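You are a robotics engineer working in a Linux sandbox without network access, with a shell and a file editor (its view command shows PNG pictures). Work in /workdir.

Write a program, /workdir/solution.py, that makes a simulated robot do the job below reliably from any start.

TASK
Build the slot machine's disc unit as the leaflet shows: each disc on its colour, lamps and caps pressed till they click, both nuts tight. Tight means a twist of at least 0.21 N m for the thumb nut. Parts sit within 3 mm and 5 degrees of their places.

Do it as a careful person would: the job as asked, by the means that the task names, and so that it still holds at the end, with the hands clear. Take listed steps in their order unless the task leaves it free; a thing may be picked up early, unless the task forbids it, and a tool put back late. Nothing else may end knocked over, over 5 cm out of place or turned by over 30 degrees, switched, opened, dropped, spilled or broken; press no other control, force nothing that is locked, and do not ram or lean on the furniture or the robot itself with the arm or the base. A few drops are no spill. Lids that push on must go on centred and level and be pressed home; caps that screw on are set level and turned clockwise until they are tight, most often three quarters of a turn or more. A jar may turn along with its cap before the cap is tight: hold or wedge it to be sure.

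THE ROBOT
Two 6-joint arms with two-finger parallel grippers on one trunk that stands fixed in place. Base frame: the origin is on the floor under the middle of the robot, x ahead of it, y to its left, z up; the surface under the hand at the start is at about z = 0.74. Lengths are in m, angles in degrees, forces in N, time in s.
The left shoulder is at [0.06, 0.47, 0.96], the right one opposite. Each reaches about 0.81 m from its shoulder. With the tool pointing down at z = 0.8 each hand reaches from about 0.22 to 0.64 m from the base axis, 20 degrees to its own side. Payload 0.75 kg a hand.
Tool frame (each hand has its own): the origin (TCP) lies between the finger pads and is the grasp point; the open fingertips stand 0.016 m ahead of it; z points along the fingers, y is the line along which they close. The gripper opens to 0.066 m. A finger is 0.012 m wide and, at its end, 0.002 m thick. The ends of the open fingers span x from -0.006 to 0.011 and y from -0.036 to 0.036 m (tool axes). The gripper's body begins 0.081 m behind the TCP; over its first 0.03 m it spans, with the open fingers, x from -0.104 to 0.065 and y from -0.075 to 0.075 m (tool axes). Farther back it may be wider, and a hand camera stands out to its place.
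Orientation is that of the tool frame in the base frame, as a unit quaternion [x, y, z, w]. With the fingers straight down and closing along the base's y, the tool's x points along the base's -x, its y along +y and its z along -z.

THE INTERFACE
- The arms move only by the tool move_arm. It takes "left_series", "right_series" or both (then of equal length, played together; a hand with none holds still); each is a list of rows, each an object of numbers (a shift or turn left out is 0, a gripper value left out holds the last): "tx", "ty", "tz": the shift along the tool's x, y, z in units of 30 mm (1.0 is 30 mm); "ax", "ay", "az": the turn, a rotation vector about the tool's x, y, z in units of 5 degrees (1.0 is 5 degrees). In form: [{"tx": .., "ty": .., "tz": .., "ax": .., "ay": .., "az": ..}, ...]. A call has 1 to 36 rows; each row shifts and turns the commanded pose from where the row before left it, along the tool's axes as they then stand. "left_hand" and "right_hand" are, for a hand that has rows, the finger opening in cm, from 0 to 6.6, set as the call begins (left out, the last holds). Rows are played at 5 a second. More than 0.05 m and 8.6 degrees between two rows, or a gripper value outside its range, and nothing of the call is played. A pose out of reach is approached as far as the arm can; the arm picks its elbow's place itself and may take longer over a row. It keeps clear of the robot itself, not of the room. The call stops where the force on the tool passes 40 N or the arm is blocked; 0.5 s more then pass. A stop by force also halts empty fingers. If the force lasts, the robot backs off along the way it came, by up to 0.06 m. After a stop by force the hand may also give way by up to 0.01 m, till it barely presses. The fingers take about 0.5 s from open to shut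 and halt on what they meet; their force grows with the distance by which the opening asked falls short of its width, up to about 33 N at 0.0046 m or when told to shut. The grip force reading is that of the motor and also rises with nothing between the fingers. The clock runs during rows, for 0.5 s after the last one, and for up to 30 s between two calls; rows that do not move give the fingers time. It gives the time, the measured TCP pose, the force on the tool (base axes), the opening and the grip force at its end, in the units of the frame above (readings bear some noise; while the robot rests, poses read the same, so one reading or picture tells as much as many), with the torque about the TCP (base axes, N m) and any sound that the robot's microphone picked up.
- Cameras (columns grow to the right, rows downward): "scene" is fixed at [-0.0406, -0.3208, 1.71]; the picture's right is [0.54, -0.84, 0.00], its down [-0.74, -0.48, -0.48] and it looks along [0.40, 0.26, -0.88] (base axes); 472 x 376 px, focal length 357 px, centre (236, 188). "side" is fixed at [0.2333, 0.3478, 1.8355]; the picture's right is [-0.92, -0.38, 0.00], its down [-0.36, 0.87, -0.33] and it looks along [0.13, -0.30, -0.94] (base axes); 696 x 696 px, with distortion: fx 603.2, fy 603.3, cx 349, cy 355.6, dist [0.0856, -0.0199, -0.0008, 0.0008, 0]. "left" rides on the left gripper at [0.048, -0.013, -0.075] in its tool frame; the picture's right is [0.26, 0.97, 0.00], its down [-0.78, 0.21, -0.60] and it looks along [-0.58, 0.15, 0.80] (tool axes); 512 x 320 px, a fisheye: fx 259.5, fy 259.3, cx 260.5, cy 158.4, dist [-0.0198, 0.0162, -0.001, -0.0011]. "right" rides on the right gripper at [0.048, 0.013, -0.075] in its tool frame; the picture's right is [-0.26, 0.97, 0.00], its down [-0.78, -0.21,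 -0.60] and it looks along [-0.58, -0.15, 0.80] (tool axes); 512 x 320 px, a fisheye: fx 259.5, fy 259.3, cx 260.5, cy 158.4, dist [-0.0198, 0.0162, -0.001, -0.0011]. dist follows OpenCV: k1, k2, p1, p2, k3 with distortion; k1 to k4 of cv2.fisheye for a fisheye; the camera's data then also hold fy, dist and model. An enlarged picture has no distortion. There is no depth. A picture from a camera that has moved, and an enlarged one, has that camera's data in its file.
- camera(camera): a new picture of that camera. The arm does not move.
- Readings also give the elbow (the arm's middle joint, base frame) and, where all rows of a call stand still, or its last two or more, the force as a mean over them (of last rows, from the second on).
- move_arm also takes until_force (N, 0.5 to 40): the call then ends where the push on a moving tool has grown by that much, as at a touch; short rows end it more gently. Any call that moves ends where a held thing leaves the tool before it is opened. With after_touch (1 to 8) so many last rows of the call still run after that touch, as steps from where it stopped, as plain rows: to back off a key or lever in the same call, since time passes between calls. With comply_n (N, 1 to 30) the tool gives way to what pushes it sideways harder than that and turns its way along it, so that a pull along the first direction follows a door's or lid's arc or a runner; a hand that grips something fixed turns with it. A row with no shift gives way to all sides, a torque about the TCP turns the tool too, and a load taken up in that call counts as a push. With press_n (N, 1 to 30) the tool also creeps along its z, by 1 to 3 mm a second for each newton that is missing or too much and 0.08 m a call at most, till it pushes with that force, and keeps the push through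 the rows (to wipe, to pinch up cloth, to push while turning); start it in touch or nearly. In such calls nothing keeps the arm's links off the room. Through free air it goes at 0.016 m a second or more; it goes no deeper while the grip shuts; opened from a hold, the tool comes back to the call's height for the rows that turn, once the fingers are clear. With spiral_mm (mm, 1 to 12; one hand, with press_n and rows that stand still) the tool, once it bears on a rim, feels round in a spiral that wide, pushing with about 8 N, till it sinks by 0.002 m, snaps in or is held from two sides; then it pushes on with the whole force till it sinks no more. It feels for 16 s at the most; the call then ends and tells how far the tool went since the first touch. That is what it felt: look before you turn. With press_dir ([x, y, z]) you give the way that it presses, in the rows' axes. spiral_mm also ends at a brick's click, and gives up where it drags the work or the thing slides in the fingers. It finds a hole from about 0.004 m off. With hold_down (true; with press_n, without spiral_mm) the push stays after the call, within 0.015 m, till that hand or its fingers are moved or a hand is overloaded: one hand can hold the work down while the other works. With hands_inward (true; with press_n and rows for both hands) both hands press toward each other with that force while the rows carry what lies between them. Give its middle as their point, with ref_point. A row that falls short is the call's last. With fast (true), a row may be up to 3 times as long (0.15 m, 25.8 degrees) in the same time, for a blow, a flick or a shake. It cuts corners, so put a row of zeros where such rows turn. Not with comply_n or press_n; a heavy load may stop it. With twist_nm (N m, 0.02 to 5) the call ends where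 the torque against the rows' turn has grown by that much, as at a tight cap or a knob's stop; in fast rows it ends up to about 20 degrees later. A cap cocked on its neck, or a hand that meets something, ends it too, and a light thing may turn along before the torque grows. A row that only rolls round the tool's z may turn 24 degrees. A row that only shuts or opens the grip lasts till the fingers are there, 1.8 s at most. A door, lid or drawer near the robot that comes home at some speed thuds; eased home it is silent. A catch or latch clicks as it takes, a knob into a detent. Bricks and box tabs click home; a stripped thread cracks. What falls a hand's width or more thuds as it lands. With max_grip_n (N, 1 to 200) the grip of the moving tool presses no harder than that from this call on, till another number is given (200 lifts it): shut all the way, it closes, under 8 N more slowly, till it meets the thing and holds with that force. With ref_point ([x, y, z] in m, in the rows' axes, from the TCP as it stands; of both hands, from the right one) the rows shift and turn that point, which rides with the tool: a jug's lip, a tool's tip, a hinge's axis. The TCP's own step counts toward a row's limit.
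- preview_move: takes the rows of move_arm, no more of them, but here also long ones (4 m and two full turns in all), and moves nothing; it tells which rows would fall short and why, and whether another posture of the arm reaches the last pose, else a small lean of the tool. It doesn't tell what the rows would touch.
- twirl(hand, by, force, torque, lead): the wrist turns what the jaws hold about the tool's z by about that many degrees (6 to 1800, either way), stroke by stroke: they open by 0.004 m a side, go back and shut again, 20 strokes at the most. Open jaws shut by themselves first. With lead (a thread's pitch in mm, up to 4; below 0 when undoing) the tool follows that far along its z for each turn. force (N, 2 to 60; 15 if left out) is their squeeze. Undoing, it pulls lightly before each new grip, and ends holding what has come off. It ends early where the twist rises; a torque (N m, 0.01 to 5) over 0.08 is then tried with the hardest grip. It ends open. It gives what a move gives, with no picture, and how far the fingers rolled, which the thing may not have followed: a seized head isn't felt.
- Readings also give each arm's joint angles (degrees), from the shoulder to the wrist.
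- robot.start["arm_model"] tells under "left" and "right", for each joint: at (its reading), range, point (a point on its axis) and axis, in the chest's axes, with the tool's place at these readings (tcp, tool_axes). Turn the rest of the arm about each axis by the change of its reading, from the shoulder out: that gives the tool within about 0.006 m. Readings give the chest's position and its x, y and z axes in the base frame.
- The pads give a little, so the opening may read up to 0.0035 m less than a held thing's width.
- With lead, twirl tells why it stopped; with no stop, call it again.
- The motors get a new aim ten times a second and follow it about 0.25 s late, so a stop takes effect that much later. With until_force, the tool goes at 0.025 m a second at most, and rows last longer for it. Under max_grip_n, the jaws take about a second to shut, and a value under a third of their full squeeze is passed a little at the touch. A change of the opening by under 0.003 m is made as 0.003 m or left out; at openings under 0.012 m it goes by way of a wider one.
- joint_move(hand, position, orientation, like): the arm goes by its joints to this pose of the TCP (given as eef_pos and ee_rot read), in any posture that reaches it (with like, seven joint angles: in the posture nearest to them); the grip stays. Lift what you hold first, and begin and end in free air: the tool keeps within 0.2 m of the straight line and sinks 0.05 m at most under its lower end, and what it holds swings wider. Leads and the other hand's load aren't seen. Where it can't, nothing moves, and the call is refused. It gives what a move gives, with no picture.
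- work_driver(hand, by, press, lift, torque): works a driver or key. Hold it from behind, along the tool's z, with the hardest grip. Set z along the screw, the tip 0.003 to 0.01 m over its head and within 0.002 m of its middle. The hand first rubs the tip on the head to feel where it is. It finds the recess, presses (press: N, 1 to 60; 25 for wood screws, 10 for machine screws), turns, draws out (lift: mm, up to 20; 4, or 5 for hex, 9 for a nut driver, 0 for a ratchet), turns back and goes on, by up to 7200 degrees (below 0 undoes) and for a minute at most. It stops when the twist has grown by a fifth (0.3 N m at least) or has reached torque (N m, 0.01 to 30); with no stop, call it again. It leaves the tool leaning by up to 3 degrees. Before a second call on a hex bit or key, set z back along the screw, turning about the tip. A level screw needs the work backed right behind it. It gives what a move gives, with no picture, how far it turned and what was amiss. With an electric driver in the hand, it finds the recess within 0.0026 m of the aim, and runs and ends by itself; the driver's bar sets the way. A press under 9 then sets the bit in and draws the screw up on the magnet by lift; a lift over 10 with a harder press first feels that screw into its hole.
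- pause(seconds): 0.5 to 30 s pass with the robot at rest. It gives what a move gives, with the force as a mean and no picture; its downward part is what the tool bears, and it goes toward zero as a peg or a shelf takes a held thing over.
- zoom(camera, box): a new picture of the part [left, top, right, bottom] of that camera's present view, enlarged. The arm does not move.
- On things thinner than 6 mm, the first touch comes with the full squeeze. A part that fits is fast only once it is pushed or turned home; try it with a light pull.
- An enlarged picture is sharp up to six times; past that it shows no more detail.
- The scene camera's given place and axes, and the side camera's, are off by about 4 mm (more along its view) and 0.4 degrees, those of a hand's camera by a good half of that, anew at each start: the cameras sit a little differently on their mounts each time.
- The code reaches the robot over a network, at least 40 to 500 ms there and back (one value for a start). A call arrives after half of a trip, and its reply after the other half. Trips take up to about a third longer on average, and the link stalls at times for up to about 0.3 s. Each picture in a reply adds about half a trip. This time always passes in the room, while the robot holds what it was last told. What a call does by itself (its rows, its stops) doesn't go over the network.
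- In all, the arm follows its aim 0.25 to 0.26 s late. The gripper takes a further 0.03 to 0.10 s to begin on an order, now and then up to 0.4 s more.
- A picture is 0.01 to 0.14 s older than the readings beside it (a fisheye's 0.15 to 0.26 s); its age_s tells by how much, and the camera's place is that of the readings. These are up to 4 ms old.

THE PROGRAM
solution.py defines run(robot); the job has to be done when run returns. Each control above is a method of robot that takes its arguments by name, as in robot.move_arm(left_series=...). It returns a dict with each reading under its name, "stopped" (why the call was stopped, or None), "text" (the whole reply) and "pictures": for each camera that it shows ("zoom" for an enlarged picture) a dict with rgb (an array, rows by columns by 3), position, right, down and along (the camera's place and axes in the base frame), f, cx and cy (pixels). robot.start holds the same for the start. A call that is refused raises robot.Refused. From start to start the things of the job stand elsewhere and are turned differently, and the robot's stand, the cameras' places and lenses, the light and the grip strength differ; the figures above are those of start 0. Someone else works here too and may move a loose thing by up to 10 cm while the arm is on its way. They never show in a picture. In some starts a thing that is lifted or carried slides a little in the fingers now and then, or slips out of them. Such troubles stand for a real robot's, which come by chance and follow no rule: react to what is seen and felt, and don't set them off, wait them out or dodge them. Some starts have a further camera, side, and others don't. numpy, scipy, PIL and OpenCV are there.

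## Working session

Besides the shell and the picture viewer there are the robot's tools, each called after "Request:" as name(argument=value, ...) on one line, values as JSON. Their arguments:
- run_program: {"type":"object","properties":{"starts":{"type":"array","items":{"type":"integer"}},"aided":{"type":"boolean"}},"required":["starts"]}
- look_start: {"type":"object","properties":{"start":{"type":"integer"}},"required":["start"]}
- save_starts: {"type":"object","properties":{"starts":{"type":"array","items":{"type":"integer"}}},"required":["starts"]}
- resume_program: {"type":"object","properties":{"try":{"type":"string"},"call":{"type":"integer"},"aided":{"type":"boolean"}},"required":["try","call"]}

Start 0 reads:
t: 0.0
left_eef_pos: [0.3462, 0.0633, 0.9655]
left_ee_rot: [0.003, 1.0, 0.009, -0.007]
left_force: [-0.1, -0.3, -0.4]
left_moment: [-0.04, 0.0, 0.04]
left_grip_width: 0.066
left_grasp_force: 0.0
left_joint angles: [54.8, 30.4, 0.0, 64.1, 0.1, 86.9, 54.4]
left_elbow: [0.1769, 0.304, 1.1892]
right_eef_pos: [0.3761, -0.3319, 1.0339]
right_ee_rot: [-0.002, 1.0, -0.004, -0.009]
right_force: [-0.4, 0.0, -0.3]
right_moment: [0.03, -0.06, -0.02]
right_grip_width: 0.066
right_grasp_force: 0.0
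right_joint angles: [23.6, -1.8, 0.0, 97.1, 0.0, 85.8, 23.4]
right_elbow: [0.1059, -0.4501, 1.2621]
chest position: [0.0001, -0.0001, 0.9601]
chest axes: [[1.0, 0.0, 0.0], [0.0, 1.0, 0.0], [0.0, 0.0, 1.0]]
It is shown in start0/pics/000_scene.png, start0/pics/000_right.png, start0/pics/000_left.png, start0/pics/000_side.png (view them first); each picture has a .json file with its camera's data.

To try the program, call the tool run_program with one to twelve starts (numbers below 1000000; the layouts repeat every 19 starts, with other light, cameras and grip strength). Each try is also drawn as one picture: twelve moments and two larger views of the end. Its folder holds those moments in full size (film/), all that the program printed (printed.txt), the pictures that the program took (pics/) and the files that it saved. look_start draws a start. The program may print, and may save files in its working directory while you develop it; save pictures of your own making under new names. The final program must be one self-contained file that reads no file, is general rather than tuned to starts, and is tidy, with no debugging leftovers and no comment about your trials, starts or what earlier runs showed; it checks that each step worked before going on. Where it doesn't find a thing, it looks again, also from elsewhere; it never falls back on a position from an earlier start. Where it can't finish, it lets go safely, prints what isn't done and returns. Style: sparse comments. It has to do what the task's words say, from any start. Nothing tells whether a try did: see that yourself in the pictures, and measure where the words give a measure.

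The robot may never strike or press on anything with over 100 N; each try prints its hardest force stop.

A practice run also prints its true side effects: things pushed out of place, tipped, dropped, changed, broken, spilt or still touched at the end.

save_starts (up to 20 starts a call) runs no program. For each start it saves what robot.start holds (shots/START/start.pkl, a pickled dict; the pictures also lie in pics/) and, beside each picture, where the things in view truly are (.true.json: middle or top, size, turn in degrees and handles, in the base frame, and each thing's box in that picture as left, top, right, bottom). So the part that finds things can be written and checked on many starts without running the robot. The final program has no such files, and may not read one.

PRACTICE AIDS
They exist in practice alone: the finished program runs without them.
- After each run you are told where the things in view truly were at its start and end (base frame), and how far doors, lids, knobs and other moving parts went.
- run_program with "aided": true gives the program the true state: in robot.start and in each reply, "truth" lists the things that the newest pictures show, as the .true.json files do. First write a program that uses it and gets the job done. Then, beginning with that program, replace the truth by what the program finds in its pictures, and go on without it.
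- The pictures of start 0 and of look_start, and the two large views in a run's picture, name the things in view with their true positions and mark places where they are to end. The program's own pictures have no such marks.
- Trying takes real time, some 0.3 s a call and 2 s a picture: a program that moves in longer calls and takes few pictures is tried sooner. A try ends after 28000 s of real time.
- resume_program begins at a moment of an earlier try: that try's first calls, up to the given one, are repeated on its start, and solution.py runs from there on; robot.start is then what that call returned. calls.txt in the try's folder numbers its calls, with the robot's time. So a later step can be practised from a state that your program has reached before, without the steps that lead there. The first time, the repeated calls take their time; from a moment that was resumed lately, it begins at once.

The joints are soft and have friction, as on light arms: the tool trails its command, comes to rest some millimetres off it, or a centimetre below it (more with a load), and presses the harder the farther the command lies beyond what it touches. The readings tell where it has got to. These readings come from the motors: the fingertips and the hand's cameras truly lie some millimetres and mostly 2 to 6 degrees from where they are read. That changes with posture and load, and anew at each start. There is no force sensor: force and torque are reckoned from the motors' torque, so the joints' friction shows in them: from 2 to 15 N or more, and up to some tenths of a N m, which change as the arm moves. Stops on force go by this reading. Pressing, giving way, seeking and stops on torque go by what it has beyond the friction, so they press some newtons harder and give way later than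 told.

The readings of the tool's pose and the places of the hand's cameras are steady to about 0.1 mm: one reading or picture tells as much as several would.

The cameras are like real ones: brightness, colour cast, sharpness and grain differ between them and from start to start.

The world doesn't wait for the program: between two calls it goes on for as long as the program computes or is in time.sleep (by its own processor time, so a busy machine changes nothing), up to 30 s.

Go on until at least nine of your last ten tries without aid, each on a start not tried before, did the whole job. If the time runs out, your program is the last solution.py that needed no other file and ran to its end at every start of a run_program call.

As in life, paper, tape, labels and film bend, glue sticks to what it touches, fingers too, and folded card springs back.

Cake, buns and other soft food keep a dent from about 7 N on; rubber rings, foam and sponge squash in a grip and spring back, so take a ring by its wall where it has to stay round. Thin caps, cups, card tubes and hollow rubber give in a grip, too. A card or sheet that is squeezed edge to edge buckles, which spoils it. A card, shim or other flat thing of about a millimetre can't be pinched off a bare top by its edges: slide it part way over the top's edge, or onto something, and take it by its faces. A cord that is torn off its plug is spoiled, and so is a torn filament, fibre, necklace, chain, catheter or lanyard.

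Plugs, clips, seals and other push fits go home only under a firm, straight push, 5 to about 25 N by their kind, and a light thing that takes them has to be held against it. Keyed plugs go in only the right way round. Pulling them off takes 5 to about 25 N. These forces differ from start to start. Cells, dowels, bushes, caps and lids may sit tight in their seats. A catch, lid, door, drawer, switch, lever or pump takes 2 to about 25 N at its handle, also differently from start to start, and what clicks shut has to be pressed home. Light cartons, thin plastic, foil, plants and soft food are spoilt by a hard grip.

```bash
cd /workdir; ls -laR . | head -60; for f in start0/pics/*.json; do echo $f; cat $f; echo; done; nproc; free -g; python3 -V; pip list 2>/dev/null
```

```text
.:
total 16
drwxr-xr-x  4 agent agent 4096 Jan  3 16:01 .
drwxr-xr-x 22 root  root  4096 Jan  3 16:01 ..
drwxr-xr-x  2 agent agent 4096 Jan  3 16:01 pics
drwxr-xr-x  3 agent agent 4096 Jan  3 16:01 start0

./pics:
total 8
drwxr-xr-x 2 agent agent 4096 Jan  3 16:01 .
drwxr-xr-x 4 agent agent 4096 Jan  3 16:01 ..

./start0:
total 12
drwxr-xr-x 3 agent agent 4096 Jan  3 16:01 .
drwxr-xr-x 4 agent agent 4096 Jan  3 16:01 ..
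drwxr-xr-x 2 agent agent 4096 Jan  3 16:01 pics

./start0/pics:
total 1540
drwxr-xr-x 2 agent agent   4096 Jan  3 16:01 .
drwxr-xr-x 3 agent agent   4096 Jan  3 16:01 ..
-rw-r--r-- 1 agent agent    273 Jan  1  1970 000_left.json
-rw-r--r-- 1 agent agent 273250 Jan  1  1970 000_left.png
-rw-r--r-- 1 agent agent    277 Jan  1  1970 000_right.json
-rw-r--r-- 1 agent agent 216267 Jan  1  1970 000_right.png
-rw-r--r-- 1 agent agent    198 Jan  1  1970 000_scene.json
-rw-r--r-- 1 agent agent 281012 Jan  1  1970 000_scene.png
-rw-r--r-- 1 agent agent    277 Jan  1  1970 000_side.json
-rw-r--r-- 1 agent agent 776739 Jan  1  1970 000_side.png
start0/pics/000_left.json
{"position": [0.2999, 0.0492, 1.041], "right": [-0.2508, 0.9678, 0.0245], "down": [0.7855, 0.1887, 0.5893], "along": [0.5658, 0.167, -0.8075], "f": 259.5, "cx": 260.5, "cy": 158.4, "fy": 259.3, "dist": [-0.0198, 0.0162, -0.001, -0.0011], "model": "fisheye", "age_s": 0.204}
start0/pics/000_right.json
{"position": [0.3302, -0.3191, 1.1102], "right": [0.2521, 0.9677, -0.0111], "down": [0.7871, -0.1983, 0.584], "along": [0.5629, -0.1559, -0.8117], "f": 259.5, "cx": 260.5, "cy": 158.4, "fy": 259.3, "dist": [-0.0198, 0.0162, -0.001, -0.0011], "model": "fisheye", "age_s": 0.195}
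start0/pics/000_scene.json
{"position": [-0.0406, -0.3208, 1.71], "right": [0.5415, -0.8407, 0.0], "down": [-0.7395, -0.4763, -0.4757], "along": [0.3999, 0.2576, -0.8796], "f": 357.2, "cx": 236.0, "cy": 188.0, "age_s": 0.048}
start0/pics/000_side.json
{"position": [0.2333, 0.3478, 1.8355], "right": [-0.9243, -0.3817, 0.0], "down": [-0.3606, 0.8732, -0.3277], "along": [0.1251, -0.3029, -0.9448], "f": 603.2, "cx": 349.0, "cy": 355.6, "fy": 603.3, "dist": [0.0856, -0.0199, -0.0008, 0.0008, 0], "model": "radial", "age_s": 0.05}
2
               total        used        free      shared  buff/cache   available
Mem:               3           0           3           0           0           3
Swap:              0           0           0
Python 3.13.15
```

View /workdir/start0/pics/000_scene.png

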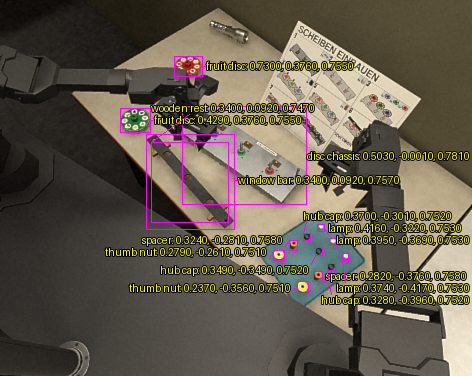

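View /workdir/start0/pics/000_side.png

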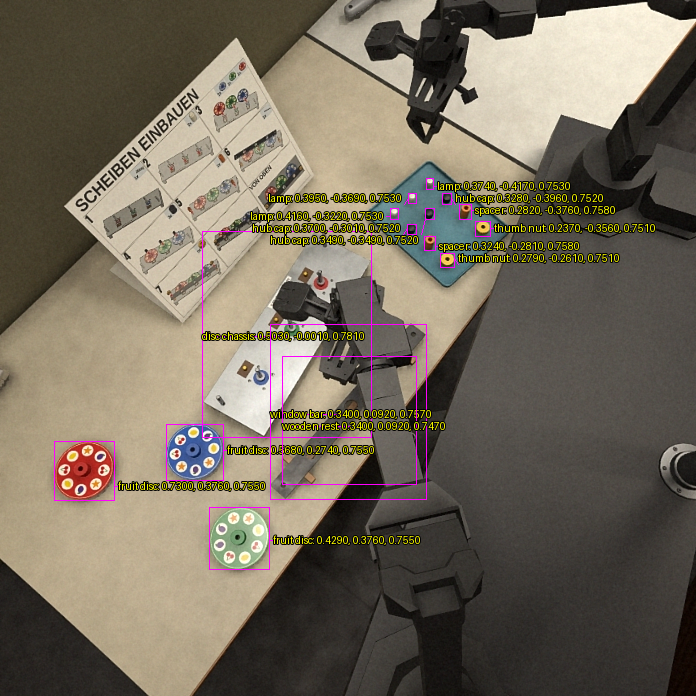

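View /workdir/start0/pics/000_left.png

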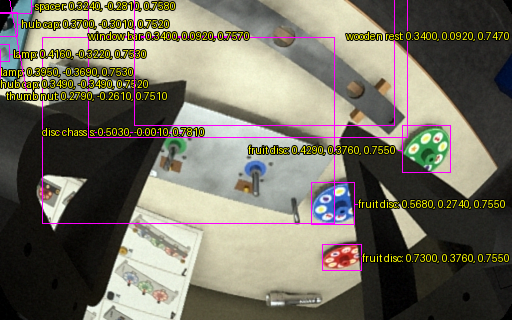

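View /workdir/start0/pics/000_right.png

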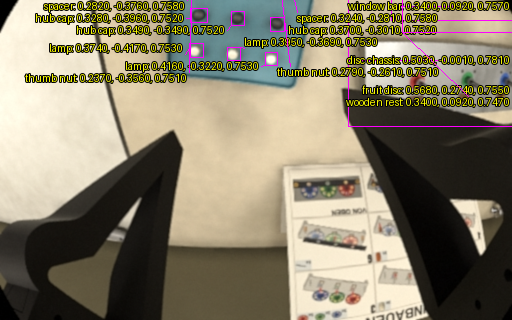

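Request:
save_starts(starts=[0,1,2,3,4,5,6,7,8,9,10,11,12,13,14,15,16,17,18])

```text
shots/0: start.pkl, pics/000_scene.true.json, pics/000_right.true.json, pics/000_left.true.json, pics/000_side.true.json
shots/1: start.pkl, pics/000_scene.true.json, pics/000_right.true.json, pics/000_left.true.json, pics/000_side.true.json
shots/2: start.pkl, pics/000_scene.true.json, pics/000_right.true.json, pics/000_left.true.json, pics/000_side.true.json
shots/3: start.pkl, pics/000_scene.true.json, pics/000_right.true.json, pics/000_left.true.json, pics/000_side.true.json
shots/4: start.pkl, pics/000_scene.true.json, pics/000_right.true.json, pics/000_left.true.json, pics/000_side.true.json
shots/5: start.pkl, pics/000_scene.true.json, pics/000_right.true.json, pics/000_left.true.json, pics/000_side.true.json
shots/6: start.pkl, pics/000_scene.true.json, pics/000_right.true.json, pics/000_left.true.json, pics/000_side.true.json
shots/7: start.pkl, pics/000_scene.true.json, pics/000_right.true.json, pics/000_left.true.json, pics/000_side.true.json
shots/8: start.pkl, pics/000_scene.true.json, pics/000_right.true.json, pics/000_left.true.json, pics/000_side.true.json
shots/9: start.pkl, pics/000_scene.true.json, pics/000_right.true.json, pics/000_left.true.json, pics/000_side.true.json
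shots/10: start.pkl, pics/000_scene.true.json, pics/000_right.true.json, pics/000_left.true.json, pics/000_side.true.json
shots/11: start.pkl, pics/000_scene.true.json, pics/000_right.true.json, pics/000_left.true.json, pics/000_side.true.json
shots/12: start.pkl, pics/000_scene.true.json, pics/000_right.true.json, pics/000_left.true.json, pics/000_side.true.json
shots/13: start.pkl, pics/000_scene.true.json, pics/000_right.true.json, pics/000_left.true.json, pics/000_side.true.json
shots/14: start.pkl, pics/000_scene.true.json, pics/000_right.true.json, pics/000_left.true.json, pics/000_side.true.json
shots/15: start.pkl, pics/000_scene.true.json, pics/000_right.true.json, pics/000_left.true.json, pics/000_side.true.json
shots/16: start.pkl, pics/000_scene.true.json, pics/000_right.true.json, pics/000_left.true.json, pics/000_side.true.json
shots/17: start.pkl, pics/000_scene.true.json, pics/000_right.true.json, pics/000_left.true.json, pics/000_side.true.json
shots/18: start.pkl, pics/000_scene.true.json, pics/000_right.true.json, pics/000_left.true.json, pics/000_side.true.json
```

```bash
cd /workdir; ls shots/0 shots/0/pics; cat shots/0/pics/*side*.true.json; python3 -c "
import pickle
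s=pickle.load(open('shots/0/start.pkl','rb'))
for k,v in s.items():
    if k=='pictures':
        for c,p in v.items(): print(c,{a:(b.shape if a=='rgb' else b) for a,b in p.items()})
    else: print(k,repr(v))
"; python3 -c "import cv2,scipy,numpy;print(cv2.__version__,scipy.__version__,numpy.__version__)"; which gcc g++; python3 -c "import matplotlib"; python3 -c "import mujoco"
```

```text
shots/0:
pics
start.pkl

shots/0/pics:
000_left.json
000_left.png
000_left.true.json
000_right.json
000_right.png
000_right.true.json
000_scene.json
000_scene.png
000_scene.true.json
000_side.json
000_side.png
000_side.true.json
{"time_s": 0.0, "things": [{"name": "disc chassis", "centre": [0.503, -0.001, 0.781], "size": [0.4, 0.13, 0.083], "yaw": 83.0, "tilt": 0, "foot_top_z": [0.74, 0.823], "box": [202, 231, 371, 437]}, {"name": "fruit disc", "centre": [0.73, 0.376, 0.755], "size": [0.1, 0.1, 0.03], "yaw": 157.0, "tilt": 0, "foot_top_z": [0.74, 0.77], "box": [54, 441, 114, 500]}, {"name": "fruit disc", "centre": [0.429, 0.376, 0.755], "size": [0.1, 0.1, 0.03], "yaw": 133.0, "tilt": 0, "foot_top_z": [0.74, 0.77], "box": [209, 507, 269, 569]}, {"name": "fruit disc", "centre": [0.568, 0.274, 0.755], "size": [0.1, 0.1, 0.03], "yaw": 166.0, "tilt": 0, "foot_top_z": [0.74, 0.77], "box": [166, 424, 223, 480]}, {"name": "window bar", "centre": [0.34, 0.092, 0.757], "size": [0.4, 0.036, 0.006], "yaw": -107.0, "tilt": 0, "foot_top_z": [0.754, 0.76], "box": [270, 324, 426, 499]}, {"name": "spacer", "centre": [0.324, -0.281, 0.758], "size": [0.018, 0.018, 0.028], "yaw": -114.0, "tilt": 0, "foot_top_z": [0.744, 0.772], "box": [424, 236, 435, 250]}, {"name": "spacer", "centre": [0.282, -0.376, 0.758], "size": [0.018, 0.018, 0.028], "yaw": -114.0, "tilt": 0, "foot_top_z": [0.744, 0.772], "box":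 [459, 204, 471, 219]}, {"name": "lamp", "centre": [0.416, -0.322, 0.753], "size": [0.015, 0.015, 0.018], "yaw": -114.0, "tilt": 0, "foot_top_z": [0.744, 0.762], "box": [390, 208, 398, 219]}, {"name": "hub cap", "centre": [0.37, -0.301, 0.752], "size": [0.017, 0.017, 0.016], "yaw": -114.0, "tilt": 0, "foot_top_z": [0.744, 0.76], "box": [407, 224, 416, 234]}, {"name": "lamp", "centre": [0.395, -0.369, 0.753], "size": [0.015, 0.015, 0.018], "yaw": -114.0, "tilt": 0, "foot_top_z": [0.744, 0.762], "box": [408, 193, 416, 203]}, {"name": "hub cap", "centre": [0.349, -0.349, 0.752], "size": [0.017, 0.017, 0.016], "yaw": -114.0, "tilt": 0, "foot_top_z": [0.744, 0.76], "box": [425, 208, 434, 219]}, {"name": "lamp", "centre": [0.374, -0.417, 0.753], "size": [0.015, 0.015, 0.018], "yaw": -114.0, "tilt": 0, "foot_top_z": [0.744, 0.762], "box": [426, 178, 433, 189]}, {"name": "hub cap", "centre": [0.328, -0.396, 0.752], "size": [0.017, 0.017, 0.016], "yaw": -114.0, "tilt": 0, "foot_top_z": [0.744, 0.76], "box": [442, 193, 451, 204]}, {"name": "thumb nut", "centre": [0.279, -0.261, 0.751], "size": [0.028, 0.028, 0.015], "yaw": -114.0, "tilt": 0, "foot_top_z": [0.744, 0.759], "box": [440, 253, 454, 267]}, {"name": "thumb nut", "centre": [0.237, -0.356, 0.751], "size": [0.028, 0.028, 0.015], "yaw": -114.0, "tilt": 0, "foot_top_z": [0.744, 0.759], "box": [475, 221, 490, 236]}, {"name": "wooden rest", "centre": [0.34, 0.092, 0.747], "size": [0.302, 0.07, 0.014], "yaw": -107.0, "tilt": 0, "foot_top_z": [0.74, 0.754], "box": [282, 356, 416, 484]}]}stopped None
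text 't: 0.0\nleft_eef_pos: [0.3462, 0.0633, 0.9655]\nleft_ee_rot: [0.003, 1.0, 0.009, -0.007]\nleft_force: [-0.1, -0.3, -0.4]\nleft_moment: [-0.04, 0.0, 0.04]\nleft_grip_width: 0.066\nleft_grasp_force: 0.0\nleft_joint angles: [54.8, 30.4, 0.0, 64.1, 0.1, 86.9, 54.4]\nleft_elbow: [0.1769, 0.304, 1.1892]\nright_eef_pos: [0.3761, -0.3319, 1.0339]\nright_ee_rot: [-0.002, 1.0, -0.004, -0.009]\nright_force: [-0.4, 0.0, -0.3]\nright_moment: [0.03, -0.06, -0.02]\nright_grip_width: 0.066\nright_grasp_force: 0.0\nright_joint angles: [23.6, -1.8, 0.0, 97.1, 0.0, 85.8, 23.4]\nright_elbow: [0.1059, -0.4501, 1.2621]\nchest position: [0.0001, -0.0001, 0.9601]\nchest axes: [[1.0, 0.0, 0.0], [0.0, 1.0, 0.0], [0.0, 0.0, 1.0]]'
t 0.0
left_eef_pos [0.3462, 0.0633, 0.9655]
left_ee_rot [0.003, 1.0, 0.009, -0.007]
left_force [-0.1, -0.3, -0.4]
left_moment [-0.04, 0.0, 0.04]
left_grip_width 0.066
left_grasp_force 0.0
left_joint angles [54.8, 30.4, 0.0, 64.1, 0.1, 86.9, 54.4]
left_elbow [0.1769, 0.304, 1.1892]
right_eef_pos [0.3761, -0.3319, 1.0339]
right_ee_rot [-0.002, 1.0, -0.004, -0.009]
right_force [-0.4, 0.0, -0.3]
right_moment [0.03, -0.06, -0.02]
right_grip_width 0.066
right_grasp_force 0.0
right_joint angles [23.6, -1.8, 0.0, 97.1, 0.0, 85.8, 23.4]
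right_elbow [0.1059, -0.4501, 1.2621]
chest position [0.0001, -0.0001, 0.9601]
chest axes [[1.0, 0.0, 0.0], [0.0, 1.0, 0.0], [0.0, 0.0, 1.0]]
scene {'position': array([-0.0406, -0.3208,  1.71  ]), 'right': array([ 0.5415, -0.8407,  0.    ]), 'down': array([-0.7395, -0.4763, -0.4757]), 'along': array([ 0.3999,  0.2576, -0.8796]), 'f': 357.2, 'cx': 236.0, 'cy': 188.0, 'age_s': 0.048, 'rgb': (376, 472, 3)}
right {'position': array([ 0.3302, -0.3191,  1.1102]), 'right': array([ 0.2521,  0.9677, -0.0111]), 'down': array([ 0.7871, -0.1983,  0.584 ]), 'along': array([ 0.5629, -0.1559, -0.8117]), 'f': 259.5, 'cx': 260.5, 'cy': 158.4, 'fy': 259.3, 'dist': array([-0.0198,  0.0162, -0.001 , -0.0011]), 'model': 'fisheye', 'age_s': 0.195, 'rgb': (320, 512, 3)}
left {'position': array([0.2999, 0.0492, 1.041 ]), 'right': array([-0.2508,  0.9678,  0.0245]), 'down': array([0.7855, 0.1887, 0.5893]), 'along': array([ 0.5658,  0.167 , -0.8075]), 'f': 259.5, 'cx': 260.5, 'cy': 158.4, 'fy': 259.3, 'dist': array([-0.0198,  0.0162, -0.001 , -0.0011]), 'model': 'fisheye', 'age_s': 0.204, 'rgb': (320, 512, 3)}
side {'position': array([0.2333, 0.3478, 1.8355]), 'right': array([-0.9243, -0.3817,  0.    ]), 'down': array([-0.3606,  0.8732, -0.3277]), 'along': array([ 0.1251, -0.3029, -0.9448]), 'f': 603.2, 'cx': 349.0, 'cy': 355.6, 'fy': 603.3, 'dist': array([ 0.0856, -0.0199, -0.0008,  0.0008,  0.    ]), 'model': 'radial', 'age_s': 0.05, 'rgb': (696, 696, 3)}
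arm_model {'left': {'at': [54.84, 30.4, 0.0, 64.06, 0.1, 86.95, 54.45], 'range': [[-175.0, 175.0], [-104.0, 70.0], [0.0, 0.0], [2.0, 178.0], [-175.0, 175.0], [-105.0, 126.0], [-175.0, 175.0]], 'point': [[0.06, 0.47, -0.048], [0.06, 0.47, 0.0], [0.06, 0.47, 0.0], [0.177, 0.3039, 0.2286], [0.2918, 0.1409, 0.2131], [0.3493, 0.0594, 0.2053], [0.3476, 0.0614, 0.1006]], 'axis': [[0.0, 0.0, -1.0], [0.8175, 0.5759, 0.0], [0.0, 0.0, 0.0], [0.8175, 0.5759, 0.0], [-0.5742, 0.815, 0.0777], [0.8174, 0.576, -0.0017], [0.0155, -0.0191, 0.9997]], 'slides': [False, False, False, False, False, False, False], 'tcp': [0.3462, 0.0632, 0.0056], 'tool_axes': [[-0.9999, 0.0058, 0.0148], [0.006, 0.9998, 0.019], [-0.0147, 0.0191, -0.9997]]}, 'right': {'at': [23.62, -1.76, 0.0, 97.12, -0.04, 85.82, 23.39], 'range': [[-175.0, 175.0], [-104.0, 70.0], [0.0, 0.0], [2.0, 178.0], [-175.0, 175.0], [-105.0, 126.0], [-175.0, 175.0]], 'point': [[0.06, -0.47, -0.0481], [0.06, -0.47, 0.0], [0.06, -0.47, 0.0], [0.1061, -0.4498, 0.3017], [0.2886, -0.37, 0.283], [0.3798, -0.3302, 0.2736], [0.3778, -0.3311, 0.1689]], 'axis': [[0.0, 0.0, 1.0], [-0.4007, 0.9162, 0.0], [0.0, 0.0, 0.0], [-0.4007, 0.9162, 0.0], [0.9122, 0.3989, -0.0934], [-0.4007, 0.9162, -0.0007], [-0.0187, -0.0089, -0.9998]], 'slides': [False, False, False, False, False, False, False], 'tcp': [0.3761, -0.3319, 0.0739], 'tool_axes': [[-0.9998, -0.0032, 0.0179], [-0.0034, 1.0, -0.0088], [-0.0179, -0.0089, -0.9998]]}}
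4.12.0 1.16.1 2.3.5which: no gcc in (/usr/local/sbin:/usr/local/bin:/usr/sbin:/usr/bin:/sbin:/bin)
which: no g++ in (/usr/local/sbin:/usr/local/bin:/usr/sbin:/usr/bin:/sbin:/bin)
Traceback (most recent call last):
  File "<string>", line 1, in <module>
    import matplotlib
ModuleNotFoundError: No module named 'matplotlib'
```

```bash
cd /workdir; cat > solution.py <<'E'
import numpy as np, cv2
def run(robot):
    def z(cam, box, name):
        r = robot.zoom(camera=cam, box=box)
        p = r['pictures']['zoom']
        print(name, p['rgb'].shape, {k:v for k,v in p.items() if k!='rgb'})
        print(r['text'])
        cv2.imwrite(name+'.png', p['rgb'][...,::-1])
    z('side',[60,30,320,330],'leaf')
    z('side',[60,150,180,270],'leaf1')
    z('side',[130,100,250,220],'leaf2')
    z('side',[190,40,310,160],'leaf3')
    z('side',[130,200,250,320],'leaf4')
    z('side',[200,130,320,250],'leaf5')
    z('scene',[260,20,420,160],'leafs')
    z('side',[380,160,510,290],'tray')
    z('side',[200,320,320,440],'chas')
    z('side',[160,410,240,490],'disc')
    z('side',[260,390,380,510],'bar')
    z('left',[200,130,320,230],'lchas')
E
```

```text
(no output)
```

Request:
run_program(starts=[0], aided=true)

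```text
start 0: the program ran to its end; ended at 5 s after 12 calls; force stops 0; side effects: none; picture: runs/002_start0/film.png
truly, at the start (base frame, m): disc chassis middle [0.503, -0.001, 0.781], turned 83.0 degrees; fruit disc middle [0.73, 0.376, 0.755], turned 157.0 degrees; fruit disc middle [0.429, 0.376, 0.755], turned 133.0 degrees; fruit disc middle [0.568, 0.274, 0.755], turned 166.0 degrees; window bar middle [0.34, 0.092, 0.757], turned -107.0 degrees; spacer middle [0.324, -0.281, 0.758], turned -114.0 degrees; spacer middle [0.282, -0.376, 0.758], turned -114.0 degrees; lamp middle [0.416, -0.322, 0.753], turned -114.0 degrees; hub cap middle [0.37, -0.301, 0.752], turned -114.0 degrees; lamp middle [0.395, -0.369, 0.753], turned -114.0 degrees; hub cap middle [0.349, -0.349, 0.752], turned -114.0 degrees; lamp middle [0.374, -0.417, 0.753], turned -114.0 degrees; hub cap middle [0.328, -0.396, 0.752], turned -114.0 degrees; thumb nut middle [0.279, -0.261, 0.751], turned -114.0 degrees; thumb nut middle [0.237, -0.356, 0.751], turned -114.0 degrees; wooden rest middle [0.34, 0.092, 0.747], turned -107.0 degrees
truly, at the end (base frame, m): disc chassis middle [0.503, -0.001, 0.781], turned 83.0 degrees; fruit disc middle [0.73, 0.376, 0.755], turned 157.0 degrees; fruit disc middle [0.429, 0.376, 0.755], turned 133.0 degrees; fruit disc middle [0.568, 0.274, 0.755], turned 166.0 degrees; window bar middle [0.34, 0.092, 0.757], turned -107.0 degrees; spacer middle [0.324, -0.281, 0.758], turned -114.0 degrees; spacer middle [0.282, -0.376, 0.758], turned -114.0 degrees; lamp middle [0.416, -0.322, 0.753], turned -114.0 degrees; hub cap middle [0.37, -0.301, 0.752], turned -114.0 degrees; lamp middle [0.395, -0.369, 0.753], turned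 -114.0 degrees; hub cap middle [0.349, -0.349, 0.752], turned -114.0 degrees; lamp middle [0.374, -0.417, 0.753], turned -114.0 degrees; hub cap middle [0.328, -0.396, 0.752], turned -114.0 degrees; thumb nut middle [0.279, -0.261, 0.751], turned -114.0 degrees; thumb nut middle [0.237, -0.356, 0.751], turned -114.0 degrees; wooden rest middle [0.34, 0.092, 0.747], turned -107.0 degrees
, 'cx': 920.6, 'cy': 1818.9, 'age_s': 0.021}
5.87 times; it has an f, cx and cy of its own
leaf4 (696, 696, 3) {'position': array([0.2333, 0.3478, 1.8355]), 'right': array([-0.9243, -0.3817,  0.    ]), 'down': array([-0.3606,  0.8732, -0.3277]), 'along': array([ 0.1251, -0.3029, -0.9448]), 'f': 3522.5, 'cx': 1267.7, 'cy': 901.3, 'age_s': 0.032}
5.84 times; it has an f, cx and cy of its own
leaf5 (696, 696, 3) {'position': array([0.2333, 0.3478, 1.8355]), 'right': array([-0.9243, -0.3817,  0.    ]), 'down': array([-0.3606,  0.8732, -0.3277]), 'along': array([ 0.1251, -0.3029, -0.9448]), 'f': 3520.1, 'cx': 863.4, 'cy': 1303.7, 'age_s': 0.023}
5.84 times; it has an f, cx and cy of its own
leafs (376, 472, 3) {'position': array([-0.0406, -0.3208,  1.71  ]), 'right': array([ 0.5415, -0.8407,  0.    ]), 'down': array([-0.7395, -0.4763, -0.4757]), 'along': array([ 0.3999,  0.2576, -0.8796]), 'f': 959.4, 'cx': -43.3, 'cy': 451.2, 'age_s': 0.033}
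2.69 times; it has an f, cx and cy of its own
tray (696, 696, 3) {'position': array([0.2333, 0.3478, 1.8355]), 'right': array([-0.9243, -0.3817,  0.    ]), 'down': array([-0.3606,  0.8732, -0.3277]), 'along': array([ 0.1251, -0.3029, -0.9448]), 'f': 3252.0, 'cx': -165.6, 'cy': 1045.4, 'age_s': 0.042}
5.39 times; it has an f, cx and cy of its own
chas (696, 696, 3) {'position': array([0.2333, 0.3478, 1.8355]), 'right': array([-0.9243, -0.3817,  0.    ]), 'down': array([-0.3606,  0.8732, -0.3277]), 'along': array([ 0.1251, -0.3029, -0.9448]), 'f': 3503.7, 'cx': 862.6, 'cy': 206.5, 'age_s': 0.034}
5.81 times; it has an f, cx and cy of its own
disc (696, 696, 3) {'position': array([0.2333, 0.3478, 1.8355]), 'right': array([-0.9243, -0.3817,  0.    ]), 'down': array([-0.3606,  0.8732, -0.3277]), 'along': array([ 0.1251, -0.3029, -0.9448]), 'f': 5278.5, 'cx': 1642.7, 'cy': -472.9, 'age_s': 0.032}
8.75 times; it has an f, cx and cy of its own
bar (696, 696, 3) {'position': array([0.2333, 0.3478, 1.8355]), 'right': array([-0.9243, -0.3817,  0.    ]), 'down': array([-0.3606,  0.8732, -0.3277]), 'along': array([ 0.1251, -0.3029, -0.9448]), 'f': 3501.4, 'cx': 515.8, 'cy': -197.7, 'age_s': 0.049}
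5.80 times; it has an f, cx and cy of its own
lchas (512, 512, 3) {'position': array([0.2999, 0.0492, 1.041 ]), 'right': array([-0.2509,  0.9678,  0.0244]), 'down': array([0.7856, 0.1888, 0.5892]), 'along': array([ 0.5656,  0.1669, -0.8076]), 'f': 1056.7, 'cx': 257.9, 'cy': 162.3, 'age_s': 0.214}
4.07 times; it has an f, cx and cy of its own
```

```bash
cd /workdir; ls -R runs; cat runs/002_start0/calls.txt | head
```

```text
runs:
002_start0

runs/002_start0:
bar.png
calls.txt
chas.png
disc.png
film
film.png
lchas.png
leaf.png
leaf1.png
leaf2.png
leaf3.png
leaf4.png
leaf5.png
leafs.png
pics
printed.txt
solution.py
tray.png

runs/002_start0/film:
00_0s.png
01_0s.png
02_0s.png
03_0s.png
04_0s.png
05_0s.png
06_5s.png
07_5s.png
08_5s.png
09_5s.png
10_5s.png
11_5s.png

runs/002_start0/pics:
000_left.json
000_left.png
000_right.json
000_right.png
000_scene.json
000_scene.png
000_side.json
000_side.png
001_zoom.json
001_zoom.png
002_zoom.json
002_zoom.png
003_zoom.json
003_zoom.png
004_zoom.json
004_zoom.png
005_zoom.json
005_zoom.png
006_zoom.json
006_zoom.png
007_zoom.json
007_zoom.png
008_zoom.json
008_zoom.png
009_zoom.json
009_zoom.png
010_zoom.json
010_zoom.png
011_zoom.json
011_zoom.png
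012_zoom.json
012_zoom.png
1 0.1 s zoom
2 0.5 s zoom
3 0.9 s zoom
4 1.3 s zoom
5 1.7 s zoom
6 2.1 s zoom
7 2.5 s zoom
8 2.9 s zoom
9 3.2 s zoom
10 3.7 s zoom
```

View /workdir/runs/002_start0/leaf.png

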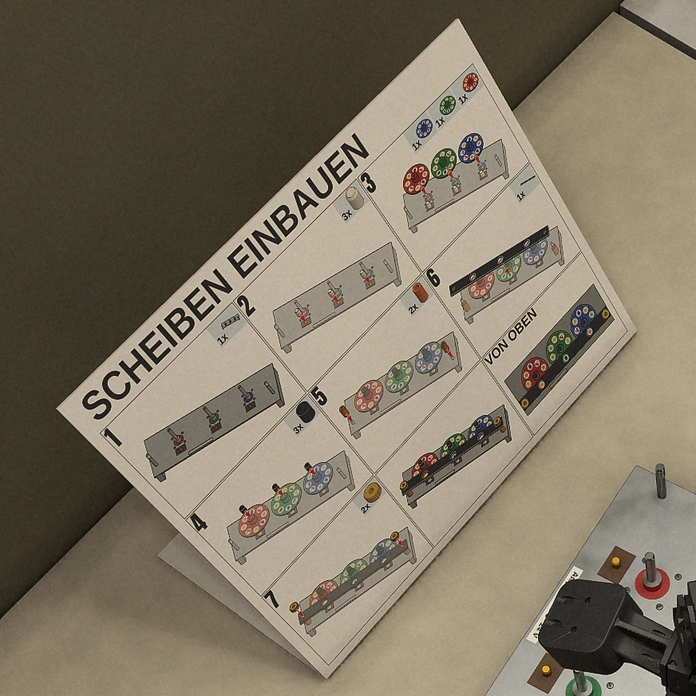

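```bash
cd /workdir/runs/002_start0; python3 -c "
import cv2,numpy as np
ims=[cv2.imread(n+'.png') for n in ['leaf1','leaf2','leaf3','leaf4']]
cv2.imwrite('/tmp/a.png',np.vstack([np.hstack(ims[:2]),np.hstack(ims[2:])]))
ims=[cv2.imread(n+'.png') for n in ['tray','chas','disc','bar']]
cv2.imwrite('/tmp/b.png',np.vstack([np.hstack(ims[:2]),np.hstack(ims[2:])]))
"
```

```text
(no output)
```

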